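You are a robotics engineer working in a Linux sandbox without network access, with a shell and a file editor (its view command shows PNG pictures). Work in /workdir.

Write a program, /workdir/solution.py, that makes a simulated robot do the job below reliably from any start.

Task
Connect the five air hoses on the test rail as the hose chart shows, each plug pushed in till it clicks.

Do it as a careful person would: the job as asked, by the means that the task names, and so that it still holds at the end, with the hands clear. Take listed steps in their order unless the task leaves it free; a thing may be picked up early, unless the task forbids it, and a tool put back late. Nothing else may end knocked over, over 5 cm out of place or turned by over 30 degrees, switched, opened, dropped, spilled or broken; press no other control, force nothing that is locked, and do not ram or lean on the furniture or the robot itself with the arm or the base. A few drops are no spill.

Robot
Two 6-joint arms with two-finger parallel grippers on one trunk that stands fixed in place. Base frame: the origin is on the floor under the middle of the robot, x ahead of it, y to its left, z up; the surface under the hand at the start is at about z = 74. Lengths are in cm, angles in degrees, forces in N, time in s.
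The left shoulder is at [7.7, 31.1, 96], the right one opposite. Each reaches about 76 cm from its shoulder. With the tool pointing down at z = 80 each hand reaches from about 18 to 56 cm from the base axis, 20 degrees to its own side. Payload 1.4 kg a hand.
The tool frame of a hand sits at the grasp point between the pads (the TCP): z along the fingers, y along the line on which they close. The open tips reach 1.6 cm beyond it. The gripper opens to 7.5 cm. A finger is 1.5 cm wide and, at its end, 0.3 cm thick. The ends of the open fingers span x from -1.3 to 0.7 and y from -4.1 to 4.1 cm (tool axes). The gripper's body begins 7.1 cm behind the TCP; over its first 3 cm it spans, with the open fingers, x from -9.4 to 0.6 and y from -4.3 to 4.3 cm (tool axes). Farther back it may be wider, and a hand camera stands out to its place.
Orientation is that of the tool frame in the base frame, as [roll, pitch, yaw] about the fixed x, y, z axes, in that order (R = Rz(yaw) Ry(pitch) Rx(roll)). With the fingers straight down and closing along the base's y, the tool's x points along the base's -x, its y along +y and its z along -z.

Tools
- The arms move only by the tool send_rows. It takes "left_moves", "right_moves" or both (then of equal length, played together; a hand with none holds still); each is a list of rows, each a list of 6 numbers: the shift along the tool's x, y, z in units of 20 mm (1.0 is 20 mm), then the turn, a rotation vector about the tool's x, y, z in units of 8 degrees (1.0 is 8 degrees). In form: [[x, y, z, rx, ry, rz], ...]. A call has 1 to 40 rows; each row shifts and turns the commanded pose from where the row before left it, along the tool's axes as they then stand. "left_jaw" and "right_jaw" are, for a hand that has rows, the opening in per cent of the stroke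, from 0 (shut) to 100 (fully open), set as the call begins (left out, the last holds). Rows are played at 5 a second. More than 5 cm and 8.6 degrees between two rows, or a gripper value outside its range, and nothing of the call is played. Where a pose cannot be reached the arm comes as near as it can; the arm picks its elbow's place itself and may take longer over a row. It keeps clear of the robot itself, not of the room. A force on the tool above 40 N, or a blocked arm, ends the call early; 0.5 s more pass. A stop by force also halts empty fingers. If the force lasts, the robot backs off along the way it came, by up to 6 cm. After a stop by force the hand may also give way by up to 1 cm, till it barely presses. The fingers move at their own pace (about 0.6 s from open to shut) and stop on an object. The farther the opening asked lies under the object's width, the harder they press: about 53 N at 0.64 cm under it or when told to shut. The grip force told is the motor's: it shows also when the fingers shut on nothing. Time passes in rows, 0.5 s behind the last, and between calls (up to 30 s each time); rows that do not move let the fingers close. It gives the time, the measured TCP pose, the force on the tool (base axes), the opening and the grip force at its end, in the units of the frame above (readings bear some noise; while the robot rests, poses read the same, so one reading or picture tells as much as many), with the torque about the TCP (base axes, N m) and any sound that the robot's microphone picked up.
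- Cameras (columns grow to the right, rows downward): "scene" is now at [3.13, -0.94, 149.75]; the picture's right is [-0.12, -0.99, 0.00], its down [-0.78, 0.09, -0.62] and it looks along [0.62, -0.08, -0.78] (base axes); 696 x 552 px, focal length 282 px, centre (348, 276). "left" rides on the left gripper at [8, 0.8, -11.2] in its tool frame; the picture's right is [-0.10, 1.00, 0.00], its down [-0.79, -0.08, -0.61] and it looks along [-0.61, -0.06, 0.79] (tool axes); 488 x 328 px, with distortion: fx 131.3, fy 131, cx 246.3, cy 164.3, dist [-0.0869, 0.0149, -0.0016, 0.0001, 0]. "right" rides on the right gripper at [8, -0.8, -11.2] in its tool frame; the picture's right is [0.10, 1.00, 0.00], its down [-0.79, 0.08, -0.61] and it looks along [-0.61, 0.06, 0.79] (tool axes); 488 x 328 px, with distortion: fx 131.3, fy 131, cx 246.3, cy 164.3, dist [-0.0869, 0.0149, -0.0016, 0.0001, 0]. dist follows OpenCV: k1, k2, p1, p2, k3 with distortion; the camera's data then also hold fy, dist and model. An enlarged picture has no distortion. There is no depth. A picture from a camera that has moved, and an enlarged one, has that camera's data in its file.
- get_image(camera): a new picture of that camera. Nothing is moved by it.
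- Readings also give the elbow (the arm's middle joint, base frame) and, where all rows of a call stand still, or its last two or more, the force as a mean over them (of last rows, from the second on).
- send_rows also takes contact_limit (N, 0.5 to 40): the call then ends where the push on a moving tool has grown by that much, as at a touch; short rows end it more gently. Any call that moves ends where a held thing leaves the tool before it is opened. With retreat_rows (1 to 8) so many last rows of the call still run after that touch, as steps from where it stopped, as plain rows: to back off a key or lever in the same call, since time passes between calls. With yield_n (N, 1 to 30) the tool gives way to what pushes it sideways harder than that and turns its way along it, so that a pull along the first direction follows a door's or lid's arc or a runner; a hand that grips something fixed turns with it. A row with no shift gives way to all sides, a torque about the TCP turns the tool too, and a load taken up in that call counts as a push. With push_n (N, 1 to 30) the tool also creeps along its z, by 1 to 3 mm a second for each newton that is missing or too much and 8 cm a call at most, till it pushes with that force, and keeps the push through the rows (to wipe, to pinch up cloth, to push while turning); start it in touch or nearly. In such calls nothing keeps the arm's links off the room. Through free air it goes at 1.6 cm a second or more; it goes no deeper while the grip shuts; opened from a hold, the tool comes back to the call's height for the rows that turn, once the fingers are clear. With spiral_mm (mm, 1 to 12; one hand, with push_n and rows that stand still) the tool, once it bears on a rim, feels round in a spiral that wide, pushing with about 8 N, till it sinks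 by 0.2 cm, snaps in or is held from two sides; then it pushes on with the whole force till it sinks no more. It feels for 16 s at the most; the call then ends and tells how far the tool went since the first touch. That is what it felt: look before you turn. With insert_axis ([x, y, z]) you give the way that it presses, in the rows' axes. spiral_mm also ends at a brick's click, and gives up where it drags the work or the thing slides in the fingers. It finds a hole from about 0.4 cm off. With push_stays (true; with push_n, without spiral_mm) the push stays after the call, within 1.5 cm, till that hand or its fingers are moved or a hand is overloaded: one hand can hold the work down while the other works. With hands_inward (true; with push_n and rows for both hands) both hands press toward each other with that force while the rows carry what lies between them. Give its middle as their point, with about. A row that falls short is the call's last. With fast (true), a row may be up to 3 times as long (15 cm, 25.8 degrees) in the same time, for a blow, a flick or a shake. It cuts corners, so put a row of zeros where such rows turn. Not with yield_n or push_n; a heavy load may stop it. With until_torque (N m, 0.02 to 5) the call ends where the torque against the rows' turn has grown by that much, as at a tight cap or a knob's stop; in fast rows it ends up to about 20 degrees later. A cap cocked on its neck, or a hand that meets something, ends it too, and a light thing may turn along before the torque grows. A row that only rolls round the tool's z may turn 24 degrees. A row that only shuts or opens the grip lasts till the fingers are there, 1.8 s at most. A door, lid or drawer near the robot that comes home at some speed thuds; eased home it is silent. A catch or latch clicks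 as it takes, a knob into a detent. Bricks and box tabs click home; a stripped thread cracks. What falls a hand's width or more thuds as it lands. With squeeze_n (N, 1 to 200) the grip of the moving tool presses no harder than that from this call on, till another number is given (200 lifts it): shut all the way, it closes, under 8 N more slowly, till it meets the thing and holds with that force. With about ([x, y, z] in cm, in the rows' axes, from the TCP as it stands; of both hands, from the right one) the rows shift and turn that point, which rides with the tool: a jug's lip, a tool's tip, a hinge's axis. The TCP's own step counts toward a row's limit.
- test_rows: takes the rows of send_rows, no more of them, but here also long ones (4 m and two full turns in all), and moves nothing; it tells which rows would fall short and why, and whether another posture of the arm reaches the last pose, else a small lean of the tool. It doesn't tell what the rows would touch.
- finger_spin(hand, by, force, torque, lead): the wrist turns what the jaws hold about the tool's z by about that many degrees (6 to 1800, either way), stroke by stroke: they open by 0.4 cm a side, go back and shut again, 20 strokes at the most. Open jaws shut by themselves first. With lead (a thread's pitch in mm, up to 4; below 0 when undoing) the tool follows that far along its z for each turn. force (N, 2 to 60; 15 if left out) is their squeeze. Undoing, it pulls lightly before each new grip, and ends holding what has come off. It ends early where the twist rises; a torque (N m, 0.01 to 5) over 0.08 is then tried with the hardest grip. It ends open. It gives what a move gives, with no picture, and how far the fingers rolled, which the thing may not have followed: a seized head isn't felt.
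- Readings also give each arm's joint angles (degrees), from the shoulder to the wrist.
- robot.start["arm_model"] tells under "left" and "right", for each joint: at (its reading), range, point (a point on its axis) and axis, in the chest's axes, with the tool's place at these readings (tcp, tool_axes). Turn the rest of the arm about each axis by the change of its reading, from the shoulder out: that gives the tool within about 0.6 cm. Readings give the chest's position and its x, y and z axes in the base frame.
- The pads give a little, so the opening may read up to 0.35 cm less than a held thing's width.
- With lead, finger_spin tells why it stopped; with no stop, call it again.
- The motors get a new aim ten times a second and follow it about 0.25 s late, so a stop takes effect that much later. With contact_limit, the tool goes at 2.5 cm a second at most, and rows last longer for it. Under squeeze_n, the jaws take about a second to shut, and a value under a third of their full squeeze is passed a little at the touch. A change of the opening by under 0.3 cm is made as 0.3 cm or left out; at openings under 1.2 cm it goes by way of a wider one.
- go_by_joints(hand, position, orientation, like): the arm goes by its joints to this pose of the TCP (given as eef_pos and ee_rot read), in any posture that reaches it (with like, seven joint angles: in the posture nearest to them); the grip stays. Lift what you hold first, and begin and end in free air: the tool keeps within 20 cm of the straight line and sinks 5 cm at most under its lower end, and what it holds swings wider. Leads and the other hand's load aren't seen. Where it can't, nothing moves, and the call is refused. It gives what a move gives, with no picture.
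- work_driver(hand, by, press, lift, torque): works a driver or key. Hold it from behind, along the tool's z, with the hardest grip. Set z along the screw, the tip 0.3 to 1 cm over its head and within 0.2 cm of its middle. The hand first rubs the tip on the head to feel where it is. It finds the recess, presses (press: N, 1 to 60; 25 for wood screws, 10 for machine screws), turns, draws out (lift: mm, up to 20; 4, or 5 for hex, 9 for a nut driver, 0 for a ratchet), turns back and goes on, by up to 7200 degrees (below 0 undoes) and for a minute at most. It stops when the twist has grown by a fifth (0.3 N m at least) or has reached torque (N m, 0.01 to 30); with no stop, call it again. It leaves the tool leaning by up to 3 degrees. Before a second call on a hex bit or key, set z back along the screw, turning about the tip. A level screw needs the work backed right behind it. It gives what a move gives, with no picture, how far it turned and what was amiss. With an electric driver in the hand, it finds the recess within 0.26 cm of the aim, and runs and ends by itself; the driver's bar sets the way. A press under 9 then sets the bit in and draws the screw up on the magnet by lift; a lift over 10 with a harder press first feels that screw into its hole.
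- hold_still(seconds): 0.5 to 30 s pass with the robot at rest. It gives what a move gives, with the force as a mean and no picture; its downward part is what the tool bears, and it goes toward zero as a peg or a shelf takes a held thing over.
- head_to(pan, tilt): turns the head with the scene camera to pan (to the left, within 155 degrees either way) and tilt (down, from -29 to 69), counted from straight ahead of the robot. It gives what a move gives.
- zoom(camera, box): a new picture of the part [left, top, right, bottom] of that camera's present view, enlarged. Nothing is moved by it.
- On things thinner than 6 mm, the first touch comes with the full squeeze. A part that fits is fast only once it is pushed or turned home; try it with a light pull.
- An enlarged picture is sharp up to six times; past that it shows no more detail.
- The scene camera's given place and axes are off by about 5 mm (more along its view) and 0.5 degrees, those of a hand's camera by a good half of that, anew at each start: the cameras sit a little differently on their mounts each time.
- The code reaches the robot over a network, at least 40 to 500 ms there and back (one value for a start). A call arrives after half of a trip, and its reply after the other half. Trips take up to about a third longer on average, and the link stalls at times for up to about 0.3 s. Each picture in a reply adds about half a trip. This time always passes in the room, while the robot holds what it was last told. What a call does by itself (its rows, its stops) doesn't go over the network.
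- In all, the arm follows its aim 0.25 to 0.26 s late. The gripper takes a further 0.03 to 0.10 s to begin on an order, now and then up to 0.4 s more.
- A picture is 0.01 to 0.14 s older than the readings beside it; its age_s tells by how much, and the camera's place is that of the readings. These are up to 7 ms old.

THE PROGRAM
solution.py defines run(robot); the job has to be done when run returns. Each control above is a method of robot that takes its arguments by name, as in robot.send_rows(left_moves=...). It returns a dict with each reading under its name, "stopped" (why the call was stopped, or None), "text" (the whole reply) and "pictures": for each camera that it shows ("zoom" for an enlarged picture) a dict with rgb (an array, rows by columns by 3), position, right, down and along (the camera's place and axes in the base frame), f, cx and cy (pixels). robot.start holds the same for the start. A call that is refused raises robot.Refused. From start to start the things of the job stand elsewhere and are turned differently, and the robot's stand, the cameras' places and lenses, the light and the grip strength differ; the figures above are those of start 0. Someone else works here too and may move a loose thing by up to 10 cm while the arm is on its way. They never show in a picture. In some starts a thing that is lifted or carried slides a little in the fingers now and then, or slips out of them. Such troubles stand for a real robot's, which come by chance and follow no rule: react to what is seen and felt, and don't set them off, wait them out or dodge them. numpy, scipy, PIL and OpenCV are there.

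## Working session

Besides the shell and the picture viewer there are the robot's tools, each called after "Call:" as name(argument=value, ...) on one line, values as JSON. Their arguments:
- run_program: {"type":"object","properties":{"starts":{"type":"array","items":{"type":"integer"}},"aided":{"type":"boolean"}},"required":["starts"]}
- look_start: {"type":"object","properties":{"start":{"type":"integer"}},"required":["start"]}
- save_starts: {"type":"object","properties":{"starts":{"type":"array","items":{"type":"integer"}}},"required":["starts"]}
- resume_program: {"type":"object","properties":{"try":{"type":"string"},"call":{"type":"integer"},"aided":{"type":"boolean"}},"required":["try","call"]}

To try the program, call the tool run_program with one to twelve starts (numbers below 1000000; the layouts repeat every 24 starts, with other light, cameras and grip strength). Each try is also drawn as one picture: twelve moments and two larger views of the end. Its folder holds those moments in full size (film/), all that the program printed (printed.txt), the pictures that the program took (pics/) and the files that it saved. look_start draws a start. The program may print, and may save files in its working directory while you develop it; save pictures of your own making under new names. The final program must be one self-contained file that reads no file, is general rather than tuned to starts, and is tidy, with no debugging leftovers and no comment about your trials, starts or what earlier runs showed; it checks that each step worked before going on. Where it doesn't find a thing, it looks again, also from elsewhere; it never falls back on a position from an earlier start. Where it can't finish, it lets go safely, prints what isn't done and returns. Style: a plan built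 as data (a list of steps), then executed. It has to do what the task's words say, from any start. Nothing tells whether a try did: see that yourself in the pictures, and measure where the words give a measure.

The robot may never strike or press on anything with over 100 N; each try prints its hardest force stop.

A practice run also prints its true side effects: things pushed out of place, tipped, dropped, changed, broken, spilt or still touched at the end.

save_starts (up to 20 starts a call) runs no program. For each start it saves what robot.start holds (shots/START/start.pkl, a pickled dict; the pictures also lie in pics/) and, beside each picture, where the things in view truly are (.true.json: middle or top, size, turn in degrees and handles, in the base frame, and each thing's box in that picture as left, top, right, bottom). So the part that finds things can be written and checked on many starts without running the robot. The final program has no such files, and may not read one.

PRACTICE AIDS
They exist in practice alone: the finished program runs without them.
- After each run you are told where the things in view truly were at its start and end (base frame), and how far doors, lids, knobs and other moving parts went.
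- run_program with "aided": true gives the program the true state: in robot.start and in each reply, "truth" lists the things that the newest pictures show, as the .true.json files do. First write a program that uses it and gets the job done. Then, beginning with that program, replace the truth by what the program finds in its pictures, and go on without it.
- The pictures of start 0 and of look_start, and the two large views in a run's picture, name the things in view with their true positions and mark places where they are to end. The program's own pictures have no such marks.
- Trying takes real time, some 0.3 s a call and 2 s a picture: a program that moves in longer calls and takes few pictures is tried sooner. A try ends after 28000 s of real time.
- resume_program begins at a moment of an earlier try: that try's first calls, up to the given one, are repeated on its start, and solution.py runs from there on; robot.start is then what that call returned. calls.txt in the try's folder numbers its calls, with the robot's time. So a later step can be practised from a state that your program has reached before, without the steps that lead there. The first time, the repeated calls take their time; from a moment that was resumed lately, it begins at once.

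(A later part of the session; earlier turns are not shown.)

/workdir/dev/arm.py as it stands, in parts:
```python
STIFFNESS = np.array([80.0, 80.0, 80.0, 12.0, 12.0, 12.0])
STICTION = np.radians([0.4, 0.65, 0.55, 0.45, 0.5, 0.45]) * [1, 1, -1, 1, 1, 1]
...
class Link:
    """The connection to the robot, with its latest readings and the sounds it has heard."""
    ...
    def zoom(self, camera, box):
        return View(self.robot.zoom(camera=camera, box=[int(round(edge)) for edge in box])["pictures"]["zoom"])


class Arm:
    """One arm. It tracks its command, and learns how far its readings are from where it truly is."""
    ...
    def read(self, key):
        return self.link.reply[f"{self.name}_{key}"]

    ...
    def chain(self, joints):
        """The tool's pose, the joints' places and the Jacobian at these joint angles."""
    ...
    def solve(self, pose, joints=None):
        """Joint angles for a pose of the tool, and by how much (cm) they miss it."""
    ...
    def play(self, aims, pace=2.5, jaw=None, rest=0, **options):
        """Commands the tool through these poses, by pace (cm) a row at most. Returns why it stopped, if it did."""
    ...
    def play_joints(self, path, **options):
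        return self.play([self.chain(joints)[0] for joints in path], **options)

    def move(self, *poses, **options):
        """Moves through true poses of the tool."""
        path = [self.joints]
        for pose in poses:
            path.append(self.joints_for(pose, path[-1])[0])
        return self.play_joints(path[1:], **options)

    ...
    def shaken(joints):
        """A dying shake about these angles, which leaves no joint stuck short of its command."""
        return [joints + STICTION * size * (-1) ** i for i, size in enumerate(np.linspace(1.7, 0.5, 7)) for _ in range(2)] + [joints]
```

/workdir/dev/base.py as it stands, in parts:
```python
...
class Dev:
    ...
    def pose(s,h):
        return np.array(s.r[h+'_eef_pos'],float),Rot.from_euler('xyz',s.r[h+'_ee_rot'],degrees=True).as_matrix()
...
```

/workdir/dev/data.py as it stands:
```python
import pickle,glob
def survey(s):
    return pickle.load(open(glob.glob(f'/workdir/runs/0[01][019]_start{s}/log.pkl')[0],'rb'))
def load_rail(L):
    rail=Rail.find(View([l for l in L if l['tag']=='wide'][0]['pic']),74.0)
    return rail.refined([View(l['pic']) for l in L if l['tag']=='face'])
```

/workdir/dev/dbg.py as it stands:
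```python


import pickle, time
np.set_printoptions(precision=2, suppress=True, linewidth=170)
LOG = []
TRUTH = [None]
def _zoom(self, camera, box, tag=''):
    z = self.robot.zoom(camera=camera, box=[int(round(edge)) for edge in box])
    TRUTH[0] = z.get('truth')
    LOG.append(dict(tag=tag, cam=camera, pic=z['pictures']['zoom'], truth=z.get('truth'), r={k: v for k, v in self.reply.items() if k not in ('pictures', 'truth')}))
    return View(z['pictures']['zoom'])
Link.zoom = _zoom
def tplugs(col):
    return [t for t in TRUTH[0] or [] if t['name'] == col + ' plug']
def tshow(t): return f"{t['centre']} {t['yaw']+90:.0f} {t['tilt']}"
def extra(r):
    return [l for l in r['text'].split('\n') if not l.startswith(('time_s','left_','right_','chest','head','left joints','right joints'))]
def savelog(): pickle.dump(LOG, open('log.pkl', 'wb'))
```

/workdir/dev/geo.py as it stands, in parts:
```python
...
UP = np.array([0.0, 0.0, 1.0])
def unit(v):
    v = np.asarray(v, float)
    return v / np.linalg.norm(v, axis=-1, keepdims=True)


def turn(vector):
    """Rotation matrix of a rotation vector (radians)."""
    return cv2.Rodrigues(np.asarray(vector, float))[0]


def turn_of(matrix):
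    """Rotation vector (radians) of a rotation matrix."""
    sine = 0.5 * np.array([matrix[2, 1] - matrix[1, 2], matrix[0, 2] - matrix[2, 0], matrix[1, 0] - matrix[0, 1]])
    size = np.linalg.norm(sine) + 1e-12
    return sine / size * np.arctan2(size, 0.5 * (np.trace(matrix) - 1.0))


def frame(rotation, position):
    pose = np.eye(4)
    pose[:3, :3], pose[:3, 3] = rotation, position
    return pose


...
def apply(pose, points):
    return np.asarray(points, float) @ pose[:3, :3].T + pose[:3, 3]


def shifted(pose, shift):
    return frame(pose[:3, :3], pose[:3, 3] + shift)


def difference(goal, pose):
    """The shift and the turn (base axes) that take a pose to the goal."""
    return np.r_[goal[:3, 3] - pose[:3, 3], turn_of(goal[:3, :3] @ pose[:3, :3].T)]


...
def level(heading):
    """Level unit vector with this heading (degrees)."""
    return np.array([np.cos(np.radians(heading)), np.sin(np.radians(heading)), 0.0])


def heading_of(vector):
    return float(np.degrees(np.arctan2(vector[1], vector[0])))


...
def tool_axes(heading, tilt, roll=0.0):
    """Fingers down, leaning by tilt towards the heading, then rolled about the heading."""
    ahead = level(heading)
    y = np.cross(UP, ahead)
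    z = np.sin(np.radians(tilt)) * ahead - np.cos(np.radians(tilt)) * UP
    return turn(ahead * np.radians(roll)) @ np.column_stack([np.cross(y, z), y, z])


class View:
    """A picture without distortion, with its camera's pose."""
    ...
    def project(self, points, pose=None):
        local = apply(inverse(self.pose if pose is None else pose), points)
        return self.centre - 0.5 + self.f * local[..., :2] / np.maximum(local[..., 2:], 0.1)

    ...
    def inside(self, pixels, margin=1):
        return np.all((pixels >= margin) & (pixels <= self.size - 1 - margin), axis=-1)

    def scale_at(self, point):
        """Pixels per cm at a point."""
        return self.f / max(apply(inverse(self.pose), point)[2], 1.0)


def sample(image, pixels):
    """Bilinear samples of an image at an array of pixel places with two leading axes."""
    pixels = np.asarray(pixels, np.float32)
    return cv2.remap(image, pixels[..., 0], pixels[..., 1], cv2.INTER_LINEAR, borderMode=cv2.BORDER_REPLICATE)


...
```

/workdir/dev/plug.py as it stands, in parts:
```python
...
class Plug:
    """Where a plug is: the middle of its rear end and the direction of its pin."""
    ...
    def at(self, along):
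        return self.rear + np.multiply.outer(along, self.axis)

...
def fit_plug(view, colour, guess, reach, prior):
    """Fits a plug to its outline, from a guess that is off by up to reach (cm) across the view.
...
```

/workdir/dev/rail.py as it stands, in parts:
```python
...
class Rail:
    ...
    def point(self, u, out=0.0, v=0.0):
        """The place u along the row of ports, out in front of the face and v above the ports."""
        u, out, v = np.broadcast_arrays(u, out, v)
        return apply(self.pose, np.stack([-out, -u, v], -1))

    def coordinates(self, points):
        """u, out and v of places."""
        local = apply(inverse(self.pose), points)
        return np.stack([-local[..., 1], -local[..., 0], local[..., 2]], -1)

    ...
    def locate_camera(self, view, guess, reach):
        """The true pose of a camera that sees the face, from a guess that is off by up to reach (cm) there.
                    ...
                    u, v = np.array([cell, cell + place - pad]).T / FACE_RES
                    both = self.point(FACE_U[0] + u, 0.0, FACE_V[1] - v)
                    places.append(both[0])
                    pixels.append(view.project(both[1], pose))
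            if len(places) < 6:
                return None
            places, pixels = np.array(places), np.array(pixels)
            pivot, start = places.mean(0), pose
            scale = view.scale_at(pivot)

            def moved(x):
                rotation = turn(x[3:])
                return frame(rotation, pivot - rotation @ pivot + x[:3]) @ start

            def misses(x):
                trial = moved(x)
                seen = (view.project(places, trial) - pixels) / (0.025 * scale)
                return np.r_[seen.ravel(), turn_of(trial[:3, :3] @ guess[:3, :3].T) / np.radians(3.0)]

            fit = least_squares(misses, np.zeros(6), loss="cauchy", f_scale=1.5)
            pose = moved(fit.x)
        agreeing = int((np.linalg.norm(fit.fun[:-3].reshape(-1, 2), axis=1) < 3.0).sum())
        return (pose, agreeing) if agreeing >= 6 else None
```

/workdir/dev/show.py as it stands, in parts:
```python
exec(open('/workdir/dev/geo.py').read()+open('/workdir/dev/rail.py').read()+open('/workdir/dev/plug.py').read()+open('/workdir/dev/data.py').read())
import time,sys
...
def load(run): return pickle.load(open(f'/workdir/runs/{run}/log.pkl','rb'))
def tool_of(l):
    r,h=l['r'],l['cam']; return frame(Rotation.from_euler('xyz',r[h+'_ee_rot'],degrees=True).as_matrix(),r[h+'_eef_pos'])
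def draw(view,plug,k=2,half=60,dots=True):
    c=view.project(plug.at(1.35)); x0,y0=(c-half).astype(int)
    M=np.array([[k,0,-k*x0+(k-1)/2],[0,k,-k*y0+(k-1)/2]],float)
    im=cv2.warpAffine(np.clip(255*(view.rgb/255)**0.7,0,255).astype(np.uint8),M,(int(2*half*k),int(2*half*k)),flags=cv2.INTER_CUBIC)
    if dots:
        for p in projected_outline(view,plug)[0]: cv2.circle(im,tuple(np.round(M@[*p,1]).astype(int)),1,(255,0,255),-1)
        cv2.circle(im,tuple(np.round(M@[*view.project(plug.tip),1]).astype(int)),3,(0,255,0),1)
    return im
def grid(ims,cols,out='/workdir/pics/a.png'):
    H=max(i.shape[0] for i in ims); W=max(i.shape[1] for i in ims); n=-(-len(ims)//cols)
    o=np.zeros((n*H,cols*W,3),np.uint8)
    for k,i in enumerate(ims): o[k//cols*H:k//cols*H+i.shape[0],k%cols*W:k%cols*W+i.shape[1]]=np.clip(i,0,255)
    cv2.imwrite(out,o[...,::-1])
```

View /workdir/pics/a.png

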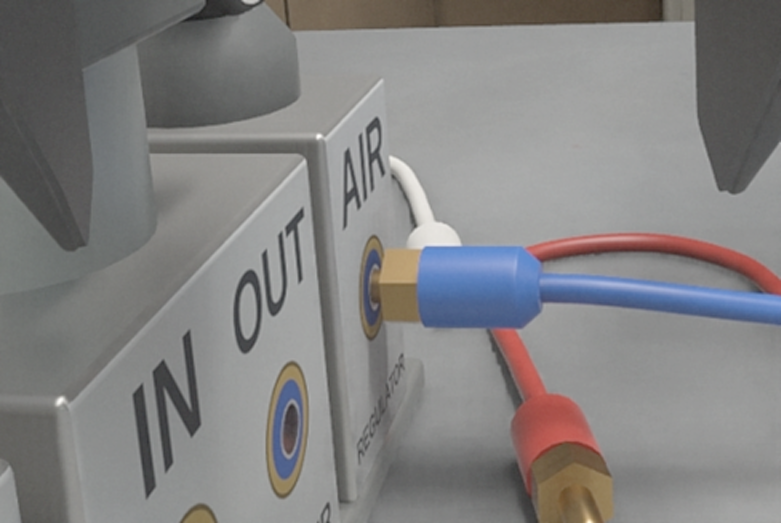

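```bash
cd /workdir/dev; cat > exp11.py <<'EOF'

def run(robot):
    link=Link(robot); arm=Arm(link,'right'); h='right'
    tip=np.array([-2.4,0,2.95]); X=np.array([1.,0,0])
    p0=arm.reading; t0=apply(p0,tip)
    def show(tag):
        link.zoom(h,[204,110,284,164])
        print(tag,'tip',apply(arm.reading,tip)-t0,'rot',np.degrees(difference(arm.reading,p0)[3:]),arm.read('contact_force'),arm.read('wrist_torque'),[tshow(t) for t in tplugs('blue') if t['centre'][2]>76],[e[:70] for e in extra(link.reply)[1:]])
    Q=turn([0,-np.radians(4),0]); g=frame(Q,t0-Q@t0+[0.2,0,-0.1])@p0
    goal=arm.solve(g,arm.joints)[0]
    J=arm.chain(goal)[2]; lever=g[:3,:3]@tip
    def lean(F,side=(0,0,0),M=(0,0,0)):
        f=F*X+side; return goal+J.T@np.r_[f,np.cross(lever,f)+M]/100/STIFFNESS
    print(np.degrees(goal),np.degrees(lean(30)),arm.chain(lean(30))[0][:3,3])
    for F in (8,12,16,20,24,28,30):
        s=arm.play_joints([lean(F)],pace=1.5,rest=3,push_n=F,insert_axis=(arm.aim[:3,:3].T@X).tolist()); show(F)
        if s: break
EOF
./mk.sh geo.py rail.py plug.py arm.py data.py dbg.py exp11.py
```

```text
(no output)
```

Call:
resume_program(try="016_start3", call=34, aided=true)

```text
start 3: the program ran to its end; ended at 67 s after 10 calls; force stops 1, the hardest at 40 N; side effects: ar blue hose b is still touched; picture: runs/022_start3/film.png
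truly, at the start (base frame, cm): red air hose middle [43.9, -29.7, 74.5]; red plug middle [37.7, -22.7, 74.8], turned 17.0 degrees; red plug middle [45.0, -20.4, 74.8], turned 17.0 degrees; yellow air hose middle [75.6, 38.0, 74.5]; yellow plug middle [77.2, 28.7, 74.8], turned 166.0 degrees; yellow plug middle [69.8, 30.5, 74.8], turned 166.0 degrees; green air hose middle [52.4, 38.9, 74.5]; green plug middle [52.3, 29.5, 74.8], turned 155.0 degrees; green plug middle [45.3, 32.7, 74.8], turned 156.0 degrees; white air hose middle [55.8, -37.7, 74.5]; white plug middle [49.6, -30.6, 74.8], turned 17.0 degrees; white plug middle [56.8, -28.4, 74.8], turned 17.0 degrees; blue air hose middle [34.0, 0.9, 74.5]; blue plug middle [43.4, 1.2, 74.8], turned -112.0 degrees; blue plug middle [40.6, -5.8, 74.8], turned -112.0 degrees
truly, at the end (base frame, cm): red air hose middle [43.9, -29.7, 74.5]; red plug middle [37.7, -22.7, 74.8], turned 17.0 degrees; red plug middle [45.0, -20.4, 74.8], turned 17.0 degrees; yellow air hose middle [75.6, 38.0, 74.5]; yellow plug middle [77.2, 28.7, 74.8], turned 166.0 degrees; yellow plug middle [69.8, 30.5, 74.8], turned 166.0 degrees; green air hose middle [52.4, 38.9, 74.5]; green plug middle [52.3, 29.5, 74.8], turned 155.0 degrees; green plug middle [45.3, 32.7, 74.8], turned 156.0 degrees; white air hose middle [55.8, -37.7, 74.5]; white plug middle [49.6, -30.6, 74.8], turned 17.0 degrees; white plug middle [56.8, -28.4, 74.8], turned 17.0 degrees; blue air hose middle [36.9, -18.5, 76.5]; blue plug middle [40.4, -8.5, 74.8], turned -43.0 degrees; blue plug middle [47.6, -21.3, 78.7], turned -89.0 degrees; hose chart middle [77.6, -0.8, 87.3], turned -98.0 degrees
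[ 14.92  25.21 128.02 -10.35 100.27  13.91] [ 13.1   21.52 119.37 -41.51 104.88  14.02] [ 59.85 -20.8   97.26]
8 tip [ 0.29 -0.06  0.05] rot [-0.11 -0.7   0.04] [-16.4, -1.6, 7.9] [0.04, -0.07, -0.07] ['[47.5, -21.3, 78.7] 0 85'] []
12 tip [ 0.49 -0.11  0.1 ] rot [-0.21 -0.99  0.09] [-22.7, -0.8, 6.8] [0.01, -0.24, -0.07] ['[47.5, -21.3, 78.7] 1 85'] []
16 tip [ 0.61 -0.1   0.17] rot [-0.22 -1.19 -0.01] [-25.4, -1.7, 6.9] [0.05, -0.18, -0.01] ['[47.6, -21.3, 78.6] 1 85'] []
20 tip [ 0.76 -0.13  0.22] rot [-0.29 -0.99 -0.07] [-32.2, -1.1, 7.8] [0.03, -0.34, -0.06] ['[47.6, -21.3, 78.7] 1 85'] []
24 tip [ 0.13  0.01 -0.07] rot [-0.39  0.62  0.42] [-1.9, 0.5, -2.9] [-0.16, 0.1, -0.03] ['[47.6, -21.3, 78.7] 1 85'] ['stopped in row 2 (right hand): the force on the tool passed its limit ']
```

```bash
cd /workdir/dev
cat > exp11.py <<'EOF'

def run(robot):
    link=Link(robot); arm=Arm(link,'right'); h='right'
    tip=np.array([-2.4,0,2.95]); X=np.array([1.,0,0])
    p0=arm.reading; t0=apply(p0,tip)
    def show(tag):
        link.zoom(h,[164,100,324,208])
        print(tag,'tip',apply(arm.reading,tip)-t0,'rot',np.degrees(difference(arm.reading,p0)[3:]),arm.read('opening'),[tshow(t) for t in tplugs('blue') if t['centre'][2]>76],[e[:70] for e in extra(link.reply)])
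    Q=turn([0,-np.radians(5),0]); g=frame(Q,t0-Q@t0+[0.2,0,-0.1])@p0
    goal=arm.solve(g,arm.joints)[0]
    J=arm.chain(goal)[2]; lever=g[:3,:3]@tip
    def lean(F,rock=(0,0)):
        Q=turn(np.radians([0,*rock])); q=arm.solve(frame(Q,t0-Q@t0)@g,goal)[0]
        f=F*X; return q+J.T@np.r_[f,np.cross(lever,f)]/100/STIFFNESS
    up=[lean(F) for F in (6,12,18)]
    for k in range(2):
        path=[lean(18,(r*np.cos(a),r*np.sin(a))) for a,r in zip(np.arange(24)*np.pi/4,np.linspace(6,1,24))]
        arm.play_joints(up+path+up[::-1]+[goal],pace=4.5); show('rock18')
    arm.play([],jaw=30,rest=3); show('open')
    g=shifted(g,[-2.4,0,0]); goal=arm.solve(g,goal)[0]
    arm.play_joints(arm.shaken(goal)); arm.play([],jaw=12,rest=4); show('behind')
    g=shifted(g,[0.8,0,0]); goal=arm.solve(g,goal)[0]; J=arm.chain(goal)[2]; lever=g[:3,:3]@np.array([-0.5,0,1.4])
    for top in (12,18,24):
        up=[lean(F) for F in np.linspace(0,top,5)]
        arm.play_joints(up+up[-1:]*5+up[::-1],pace=2); show(f'thumb{top}')
    savelog()
EOF
./mk.sh geo.py rail.py plug.py arm.py data.py dbg.py exp11.py
```

```text
(no output)
```

Call:
resume_program(try="016_start3", call=34, aided=true)

```text
start 3: the program ran to its end; ended at 100 s after 15 calls; force stops 0; side effects: ar blue hose b is still touched; picture: runs/023_start3/film.png
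truly, at the start (base frame, cm): red air hose middle [43.9, -29.7, 74.5]; red plug middle [37.7, -22.7, 74.8], turned 17.0 degrees; red plug middle [45.0, -20.4, 74.8], turned 17.0 degrees; yellow air hose middle [75.6, 38.0, 74.5]; yellow plug middle [77.2, 28.7, 74.8], turned 166.0 degrees; yellow plug middle [69.8, 30.5, 74.8], turned 166.0 degrees; green air hose middle [52.4, 38.9, 74.5]; green plug middle [52.3, 29.5, 74.8], turned 155.0 degrees; green plug middle [45.3, 32.7, 74.8], turned 156.0 degrees; white air hose middle [55.8, -37.7, 74.5]; white plug middle [49.6, -30.6, 74.8], turned 17.0 degrees; white plug middle [56.8, -28.4, 74.8], turned 17.0 degrees; blue air hose middle [34.0, 0.9, 74.5]; blue plug middle [43.4, 1.2, 74.8], turned -112.0 degrees; blue plug middle [40.6, -5.8, 74.8], turned -112.0 degrees
truly, at the end (base frame, cm): red air hose middle [43.9, -29.7, 74.5]; red plug middle [37.7, -22.7, 74.8], turned 17.0 degrees; red plug middle [45.0, -20.4, 74.8], turned 17.0 degrees; yellow air hose middle [75.6, 38.0, 74.5]; yellow plug middle [77.2, 28.7, 74.8], turned 166.0 degrees; yellow plug middle [69.8, 30.5, 74.8], turned 166.0 degrees; green air hose middle [52.4, 38.9, 74.5]; green plug middle [52.3, 29.5, 74.8], turned 155.0 degrees; green plug middle [45.3, 32.7, 74.8], turned 156.0 degrees; white air hose middle [55.8, -37.7, 74.5]; white plug middle [49.6, -30.6, 74.8], turned 17.0 degrees; white plug middle [56.8, -28.4, 74.8], turned 17.0 degrees; blue air hose middle [37.5, -18.3, 75.9]; blue plug middle [41.2, -8.2, 74.8], turned -44.0 degrees; blue plug middle [48.1, -21.3, 78.4], turned -90.0 degrees; hose chart middle [77.6, -0.8, 87.3], turned -98.0 degrees
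rock18 tip [ 0.71  0.02 -0.04] rot [ 0.18 -5.92 -0.34] 1.54 ['[48.1, -21.3, 78.5] 0 90'] ['heard: snap', 'stops so far: 3']
rock18 tip [ 0.71  0.07 -0.03] rot [ 0.26 -6.12 -0.17] 1.54 ['[48.1, -21.3, 78.5] 0 90'] ['stops so far: 3']
open tip [ 0.68  0.06 -0.02] rot [ 0.18 -6.12 -0.24] 2.23 ['[48.1, -21.3, 78.5] 0 90'] ['stops so far: 3']
behind tip [-1.7  -0.08  0.13] rot [ 0.22 -6.42 -0.57] 0.87 ['[48.1, -21.3, 78.5] 0 90'] ['stops so far: 3']
thumb12 tip [-0.92  0.03  0.48] rot [ 0.37 -6.53 -0.45] 0.87 ['[48.1, -21.3, 78.5] 0 90'] ['stops so far: 3']
thumb18 tip [-0.25  0.09  1.13] rot [ 0.44 -7.93 -0.52] 0.9 ['[48.1, -21.3, 78.5] 0 92'] ['stops so far: 3']
thumb24 tip [0.19 0.07 1.43] rot [ 0.39 -8.73 -0.51] 0.87 ['[48.1, -21.3, 78.4] 0 92'] ['stops so far: 3']
```

```bash
cd /workdir/dev
sed -n '10,16p' ../runs/016_start3/calls.txt | tr '\n' ';'; cat > exp12.py <<'EOF'

def run(robot):
    link=Link(robot); arm=Arm(link,'right'); h='right'
    tip=np.array([-2.4,0,2.95]); X=np.array([1.,0,0])
    rng=np.random.default_rng(0)
    base=frame(tool_axes(0,40),[41,-14,80])
    arm.move(base)
    def shake(q,hi,lo,n,hold): return [q+STICTION*s*(-1)**i for i,s in enumerate(np.linspace(hi,lo,n)) for _ in range(hold)]+[q]
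    def line(g,q,back,n): return [arm.solve(shifted(g,[-b,0,0]),q)[0] for b in np.r_[back,back,back,np.linspace(back,0,n)]]
    methods={'s1.7-.5x7x2':lambda g,q:shake(q,1.7,.5,7,2),'s2.4-.8x10x2':lambda g,q:shake(q,2.4,.8,10,2),'s2.4-1x20x1':lambda g,q:shake(q,2.6,1,20,1),
             's1.7-.7x8x3':lambda g,q:shake(q,1.7,.7,8,3),'line2x10':lambda g,q:line(g,q,2,10),
             'line+dith':lambda g,q:[j+STICTION*1.2*(-1)**i for i,j in enumerate(line(g,q,1,14))]+[q]}
    for name,m in methods.items():
        E=[];D=[]
        for k in range(8):
            g=shifted(base,rng.normal(0,0.4,3)); q=arm.solve(g,arm.joints)[0]
            arm.play_joints(m(g,q))
            E.append(apply(arm.reading,tip)-apply(g,tip)); D.append(np.degrees(arm.joints-q))
        print(name,'mean',np.mean(E,0),'std',np.std(E,0),'joints',np.mean(D,0),np.std(D,0))
EOF
./mk.sh geo.py rail.py plug.py arm.py data.py dbg.py exp12.py
```

```text
10 15.1 s send_rows;11 16.6 s send_rows;12 18.6 s send_rows;13 21.1 s send_rows;14 21.3 s zoom;15 25.4 s send_rows;16 25.6 s zoom;
```

Call:
resume_program(try="016_start3", call=12, aided=true)

```text
start 3: the program ran to its end; ended at 238 s after 49 calls; force stops 0; side effects: ar blue hose b is still touched; picture: runs/024_start3/film.png
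truly, at the start (base frame, cm): red air hose middle [43.9, -29.7, 74.5]; red plug middle [37.7, -22.7, 74.8], turned 17.0 degrees; red plug middle [45.0, -20.4, 74.8], turned 17.0 degrees; yellow air hose middle [75.6, 38.0, 74.5]; yellow plug middle [77.2, 28.7, 74.8], turned 166.0 degrees; yellow plug middle [69.8, 30.5, 74.8], turned 166.0 degrees; green air hose middle [52.4, 38.9, 74.5]; green plug middle [52.3, 29.5, 74.8], turned 155.0 degrees; green plug middle [45.3, 32.7, 74.8], turned 156.0 degrees; white air hose middle [55.8, -37.7, 74.5]; white plug middle [49.6, -30.6, 74.8], turned 17.0 degrees; white plug middle [56.8, -28.4, 74.8], turned 17.0 degrees; blue air hose middle [34.0, 0.9, 74.5]; blue plug middle [43.4, 1.2, 74.8], turned -112.0 degrees; blue plug middle [40.6, -5.8, 74.8], turned -112.0 degrees
truly, at the end (base frame, cm): red air hose middle [43.9, -29.7, 74.5]; red plug middle [37.7, -22.7, 74.8], turned 17.0 degrees; red plug middle [45.0, -20.4, 74.8], turned 17.0 degrees; yellow air hose middle [75.6, 38.0, 74.5]; yellow plug middle [77.2, 28.7, 74.8], turned 166.0 degrees; yellow plug middle [69.8, 30.5, 74.8], turned 166.0 degrees; green air hose middle [52.4, 38.9, 74.5]; green plug middle [52.3, 29.5, 74.8], turned 155.0 degrees; green plug middle [45.3, 32.7, 74.8], turned 156.0 degrees; white air hose middle [55.8, -37.7, 74.5]; white plug middle [49.6, -30.6, 74.8], turned 17.0 degrees; white plug middle [56.8, -28.4, 74.8], turned 17.0 degrees; blue air hose middle [33.6, -10.7, 77.1]; blue plug middle [40.7, -4.1, 74.8], turned -72.0 degrees; blue plug middle [42.9, -13.5, 80.5], turned -88.0 degrees; hose chart middle [77.6, -0.8, 87.3], turned -98.0 degrees
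s1.7-.5x7x2 mean [0.21 0.22 0.6 ] std [0.1  0.04 0.09] joints [-0.08 -0.81 -0.48  0.79 -0.38  0.53] [0.1  0.08 0.13 0.17 0.13 0.13]
s2.4-.8x10x2 mean [0.24 0.28 0.6 ] std [0.06 0.07 0.05] joints [-0.02 -0.74 -0.46  0.57 -0.37  0.58] [0.08 0.08 0.17 0.17 0.13 0.14]
s2.4-1x20x1 mean [0.18 0.25 0.51] std [0.06 0.05 0.05] joints [-0.02 -0.68 -0.32  0.44 -0.38  0.49] [0.05 0.08 0.13 0.2  0.09 0.09]
s1.7-.7x8x3 mean [0.19 0.22 0.53] std [0.04 0.04 0.05] joints [-0.03 -0.7  -0.4   0.62 -0.3   0.57] [0.07 0.1  0.13 0.17 0.13 0.13]
line2x10 mean [0.06 0.27 0.88] std [0.08 0.07 0.05] joints [ 0.23 -1.59  0.33  0.17 -0.01  1.03] [0.07 0.16 0.13 0.13 0.05 0.06]
line+dith mean [-0.11  0.24  0.76] std [0.06 0.09 0.09] joints [ 0.3  -1.56  0.15  0.92 -0.07  0.95] [0.14 0.14 0.18 0.19 0.16 0.16]
```

```bash
cd /workdir/dev
python - <<'EOF'
exec(open('show.py').read())
rail=load_rail(survey(3)); 
for run,idx in (('016_start3',(2,3,4,7,13,16,17,18)),('023_start3',(0,1)),('014_start3',(0,5,10))):
  L=load(run)
  for i in idx:
    l=L[i]; v=View(l['pic']); tool=tool_of(l)
    r=rail.locate_camera(v,shifted(v.pose,[0.3,-0.9,-0.2]),1.8)
    if r is None: continue
    e=np.degrees(difference(r[0],v.pose)[3:]); v.pose=r[0]
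    for t in l['truth']:
        if t['name']!='blue plug': continue
        ax=level(t['yaw']+90)*np.sin(np.radians(t['tilt']))-UP*np.cos(np.radians(t['tilt']))
        g=Plug(np.array(t['centre'])+[0.2,-0.87,-0.24]-2.15*ax,ax)
        if not v.inside(v.project(g.at(1.35)),20): continue
        p,q=fit_plug(v,'blue',g,0.9,lambda p:np.r_[(p.at(1.35)-g.at(1.35))/2])
        print(run[:3],i,r[1],'camrot',e,t['centre'],'q%.2f'%q,'d',p.at(1.35)-g.at(1.35),'dpitch %.1f dhead %.1f'%(np.degrees(np.arcsin(p.axis[2])-np.arcsin(ax[2])),heading_of(p.axis)-heading_of(ax)))
EOF
```

```text
016 2 33 camrot [0.11 0.69 1.62] [43.4, 1.2, 74.8] q1.00 d [-0.12  0.06  0.13] dpitch 2.3 dhead -1.3
016 2 33 camrot [0.11 0.69 1.62] [40.6, -5.8, 74.8] q1.00 d [-0.18  0.07  0.13] dpitch 1.5 dhead 0.1
016 3 22 camrot [0.15 1.1  1.72] [43.4, 1.2, 74.8] q1.00 d [-0.31  0.02  0.21] dpitch 0.2 dhead 0.2
016 3 22 camrot [0.15 1.1  1.72] [40.6, -5.8, 74.8] q0.71 d [-0.15  0.05  0.14] dpitch 0.9 dhead 0.2
016 4 19 camrot [ 0.15 -2.31  2.71] [44.7, -20.8, 78.7] q0.94 d [ 0.22 -0.04 -0.21] dpitch 4.5 dhead 0.9
016 7 18 camrot [ 0.39 -1.96  2.37] [46.8, -21.4, 78.2] q0.94 d [ 0.21  0.   -0.15] dpitch 5.4 dhead -0.0
016 13 18 camrot [ 0.24 -1.88  2.39] [47.5, -21.3, 78.7] q0.90 d [ 0.09 -0.02 -0.11] dpitch 4.2 dhead 1.8
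016 16 33 camrot [ 0.37 -2.58  2.16] [40.4, -8.5, 74.8] q0.98 d [-0.05 -0.32 -0.08] dpitch 2.5 dhead 1.0
016 17 29 camrot [ 0.41 -2.47  2.52] [40.4, -8.5, 74.8] q0.83 d [-0.01 -0.34 -0.12] dpitch 2.5 dhead 0.6
016 18 37 camrot [-0.16 -0.92  2.41] [45.9, -6.4, 78.7] q0.90 d [-0.04  0.01 -0.07] dpitch 3.9 dhead 2.8
023 0 16 camrot [-0.02 -2.14  2.37] [48.1, -21.3, 78.5] q0.98 d [ 0.27 -0.01 -0.13] dpitch 6.8 dhead 0.0
023 1 16 camrot [-0.01 -2.15  2.32] [48.1, -21.3, 78.5] q0.96 d [ 0.32 -0.02 -0.13] dpitch 7.0 dhead 0.1
014 0 37 camrot [-1.39 -2.17  0.99] [44.8, 11.5, 78.6] q1.00 d [-0.14 -0.04 -0.03] dpitch 1.6 dhead -0.5
014 5 29 camrot [-1.4  -2.03  0.95] [47.0, 11.3, 78.5] q1.00 d [-0.08 -0.05  0.03] dpitch 0.4 dhead -0.1
014 10 30 camrot [-1.39 -2.05  0.84] [47.5, 11.3, 78.5] q1.00 d [-0.13 -0.04  0.05] dpitch 0.4 dhead -0.2
```

```bash
cd /workdir/dev; python - <<'EOF'
s=open('rail.py').read()
s=s.replace('''            scale = view.scale_at(pivot)

            def moved(x):
                rotation = turn(x[3:])''','''            scale = view.scale_at(pivot)
            lettering = np.outer(self.coordinates(places)[:, 2], [1, -1]) > 1.5

            def moved(x):
                rotation = turn(x[3:6])''')
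s=s.replace('''                seen = (view.project(places, trial) - pixels) / (0.025 * scale)
                return np.r_[seen.ravel(), turn_of(trial[:3, :3] @ guess[:3, :3].T) / np.radians(3.0)]

            fit = least_squares(misses, np.zeros(6), loss="cauchy", f_scale=1.5)''','''                seen = (view.project(places + np.outer(lettering @ x[6:], UP), trial) - pixels) / (0.025 * scale)
                return np.r_[seen.ravel(), turn_of(trial[:3, :3] @ guess[:3, :3].T) / np.radians(3.0), x[6:] / 0.15]

            fit = least_squares(misses, np.zeros(8), loss="cauchy", f_scale=1.5)''')
s=s.replace("fit.fun[:-3]","fit.fun[:-5]")
open('rail.py','w').write(s)
EOF
cat > t_pitch.py <<'EOF'
exec(open('show.py').read().replace("open('/workdir/dev/rail.py').read()","open('/workdir/dev/rail.py').read().replace('        agreeing =','        print(fit.x[6:],fit.fun.std().round(2),end=\" \")\\n        agreeing =')"))
rail=load_rail(survey(3)); 
for run,idx in (('016_start3',(0,2,3,4,7,13,17,18)),('023_start3',(0,1)),('014_start3',(0,5,10))):
  L=load(run)
  for i in idx:
    l=L[i]; v=View(l['pic']); tool=tool_of(l)
    r=rail.locate_camera(v,shifted(v.pose,[0.3,-0.9,-0.2]),1.8)
    if r is None: continue
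    e=np.degrees(difference(r[0],v.pose)[3:]); v.pose=r[0]; print(run[:3],i,r[1],'camrot',e,end=' ')
    for t in l['truth']:
        if t['name']!='blue plug': continue
        ax=level(t['yaw']+90)*np.sin(np.radians(t['tilt']))-UP*np.cos(np.radians(t['tilt']))
        g=Plug(np.array(t['centre'])+[0.2,-0.87,-0.24]-2.15*ax,ax)
        if np.abs(v.project(g.at(1.35))-244)[0]>80: continue
        p,q=fit_plug(v,'blue',g,0.9,lambda p:np.r_[(p.at(1.35)-g.at(1.35))/2])
        print('q%.2f'%q,'d',p.at(1.35)-g.at(1.35),'dpitch %.1f dhead %.1f'%(np.degrees(np.arcsin(p.axis[2])-np.arcsin(ax[2])),heading_of(p.axis)-heading_of(ax)),end='')
    print()
EOF
python t_pitch.py
```

```text
[-0.01 -0.01] 0.71 016 0 64 camrot [ 0.01 -1.06  2.23] 
[-0.01 -0.03] 0.61 016 2 32 camrot [0.13 0.93 1.64] q1.00 d [-0.19  0.07  0.15] dpitch 1.3 dhead 0.1
[-0.01 -0.03] 1.01 016 3 22 camrot [0.16 1.32 1.8 ] q0.71 d [-0.18  0.04  0.16] dpitch 0.7 dhead 0.3
[-0.03  0.  ] 0.46 016 4 19 camrot [ 0.25 -2.55  3.18] q0.94 d [ 0.35 -0.05 -0.26] dpitch 4.7 dhead 1.3
[-0.01 -0.  ] 0.28 016 7 18 camrot [ 0.44 -2.01  2.51] q0.92 d [ 0.25  0.01 -0.17] dpitch 5.5 dhead 0.1
[-0.01 -0.01] 0.33 016 13 18 camrot [ 0.21 -1.73  2.28] q0.92 d [ 0.07 -0.02 -0.1 ] dpitch 4.0 dhead 1.7
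[-0.01 -0.03] 0.37 016 17 29 camrot [ 0.34 -2.36  2.18] q0.81 d [-0.12 -0.34 -0.1 ] dpitch 2.4 dhead 0.2
[-0.02 -0.02] 0.57 016 18 37 camrot [-0.14 -0.48  2.41] q0.88 d [-0.04  0.01 -0.04] dpitch 3.3 dhead 2.7
[-0.01 -0.02] 0.35 023 0 16 camrot [-0.1  -1.87  2.14] q0.98 d [ 0.23 -0.02 -0.11] dpitch 6.6 dhead -0.2
[-0.01 -0.02] 0.34 023 1 16 camrot [-0.08 -1.89  2.09] q0.96 d [ 0.28 -0.02 -0.12] dpitch 6.8 dhead -0.1
[-0.02 -0.02] 0.54 014 0 37 camrot [-1.38 -1.94  1.  ] q1.00 d [-0.14 -0.04 -0.02] dpitch 1.4 dhead -0.5
[-0.02 -0.02] 0.53 014 5 29 camrot [-1.37 -1.78  1.  ] q1.00 d [-0.07 -0.05  0.03] dpitch 0.2 dhead -0.0
[-0.01 -0.02] 0.51 014 10 30 camrot [-1.37 -1.8   0.88] q1.00 d [-0.13 -0.05  0.05] dpitch 0.1 dhead -0.2
```

```bash
cd /workdir/dev; python - <<'EOF'
s=open('rail.py').read()
s=s.replace('''            lettering = np.outer(self.coordinates(places)[:, 2], [1, -1]) > 1.5
''','').replace('x[3:6]','x[3:]').replace("places + np.outer(lettering @ x[6:], UP)","places").replace(", x[6:] / 0.15]","]").replace("np.zeros(8)","np.zeros(6)").replace("fun[:-5]","fun[:-3]")
open('rail.py','w').write(s)
exec(open('show.py').read())
rail=load_rail(survey(3)); ims=[]
L=load('023_start3')
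for i in (1,2):
    l=L[i]; v=View(l['pic'])
    v.pose=rail.locate_camera(v,shifted(v.pose,[0.3,-0.9,-0.2]),1.8)[0]
    g=Plug(rail.point(42.6,3.1),rail.pose[:3,0])
    p,q=fit_plug(v,'blue',g,0.9,lambda p:np.r_[(p.at(1.35)-g.at(1.35))/2])
    print(rail.coordinates(p.rear),rail.coordinates(p.tip))
    if i==2: ims+=[draw(v,g,5,42,False),draw(v,g,5,42),draw(v,p,5,42)]
grid(ims,3)
EOF
```

```text
[42.58  2.95 -0.25] [42.6  -1.32  0.28]
[42.63  3.47 -0.01] [42.66 -0.82  0.16]
```

View /workdir/pics/a.png

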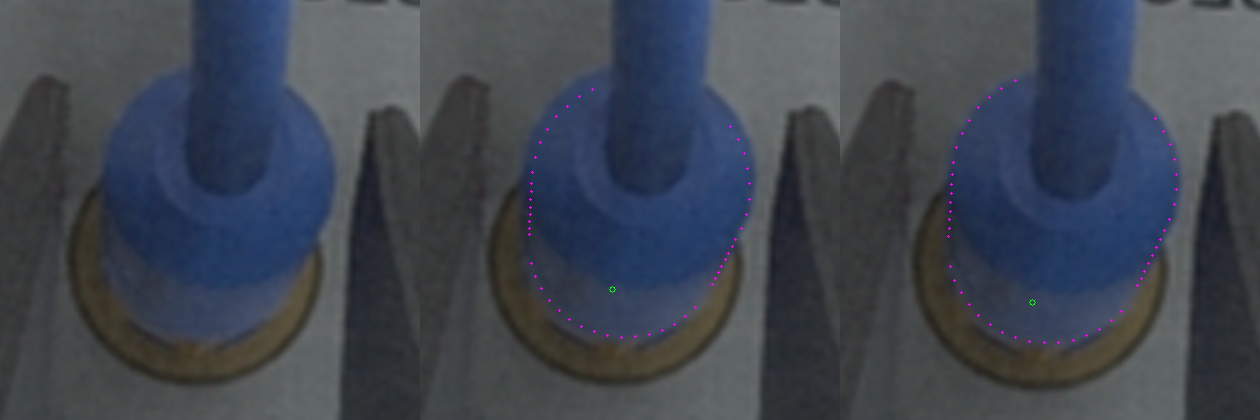

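```bash
cd /workdir/dev; cat > t_shape.py <<'EOF'
exec(open('show.py').read())
L=load('008_start3'); ims=[]
for i in (1,3):
    l=L[i]; v=View(l['pic'])
    t=[t for t in l['truth'] if t['name']=='red plug'][0]; ax=level(t['yaw']+90); g=Plug(np.array(t['centre'])-2.15*ax,ax)
    p,q=fit_plug(v,'red',g,2.0,lambda p:np.r_[(p.at(1.35)-g.at(1.35))/2,p.axis[2]/0.03])
    eye=v.pose[:3,3]; side=unit(np.cross(p.axis,p.at(2)-eye))
    print(q,p.at(2.15)-g.at(2.15),np.degrees(np.arccos(unit(p.at(2)-eye)@p.axis)),v.scale_at(p.at(2)))
    s=np.arange(-0.6,4.9,0.01); w=np.arange(-1.2,1.2,0.01)
    im=sample(v.rgb,v.project(p.at(s)[None]+w[:,None,None]*side)); im=(255*(im/255)**0.7).astype(np.uint8).copy()
    for a in np.arange(0,4.6,0.5): cv2.line(im,(int(a*100+60),0),(int(a*100+60),14),(0,255,0),1); cv2.line(im,(int(a*100+60),226),(int(a*100+60),240),(0,255,0),1)
    for b in (-0.8,0.8): im[int(120+b*100),::6]=(0,255,0)
    ims.append(im)
grid(ims,2)
EOF
python t_shape.py
```

```text
0.9583333333333334 [-0.02 -0.07 -0.49] 88.22388549539507 8.31642065523362
0.9791666666666666 [ 0.41  0.14 -0.99] 86.17634848735443 9.982529288686676
```

View /workdir/pics/a.png

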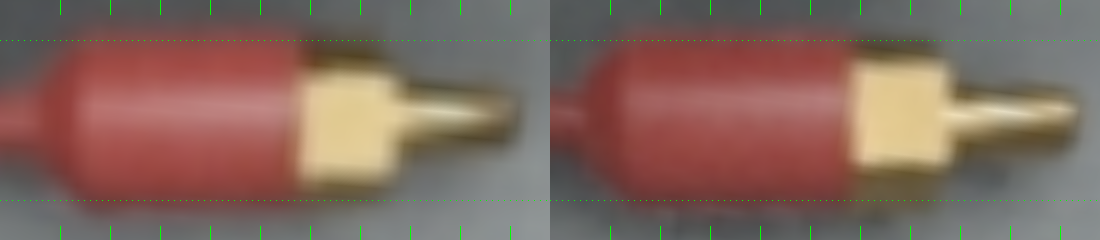

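```bash
cd /workdir/dev; sed -i 's/for i in (1,3)/for i in (2,4)/' t_shape.py; python t_shape.py
```

```text
0.9583333333333334 [-0.48 -0.23  0.44] 86.71840439745424 51.79980242562647
1.0 [-0.65 -0.24  0.27] 86.6333602272574 62.13275806690164
```

View /workdir/pics/a.png

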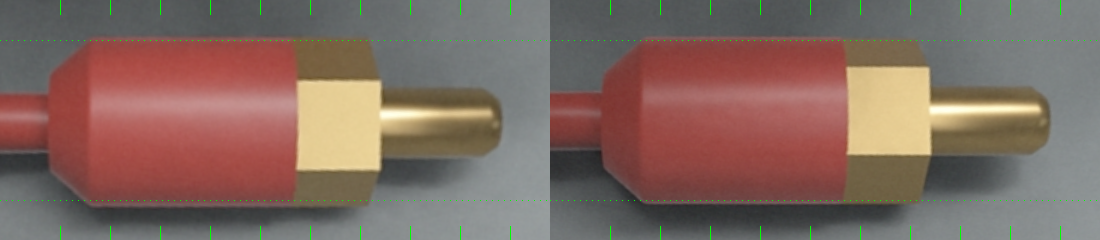

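```bash
cd /workdir/dev
python - <<'EOF'
exec(open('show.py').read())
ims=[]
for s in (1,2,5,7,9,15,21,22):
    L=survey(s); R=3.4
    X,Y=np.meshgrid(np.arange(92,20,-1/R),np.arange(58,-58,-1/R),indexing='ij'); P=np.stack([X,Y,np.full_like(X,74.4)],-1)
    out=np.zeros(X.shape+(3,),np.float32)
    for l in L:
        if l['tag']=='table':
            v=View(l['pic']); px=v.project(P); m=v.inside(px); out[m]=sample(cv2.GaussianBlur(v.rgb,(0,0),1),px)[m]
    out=np.clip(out*1.2,0,255).astype(np.uint8); cv2.putText(out,str(s),(5,20),0,0.7,(255,255,0),2); ims.append(out)
    print(s,[(t['name'],t['centre'],t.get('size'),t.get('yaw'),t.get('tilt')) for t in L[0]['truth'] if 'plug' not in t['name'] and 'air' not in t['name']])
grid(ims,3)
EOF
```

```text
1 []
2 []
5 []
7 []
9 []
15 []
21 []
22 []
```

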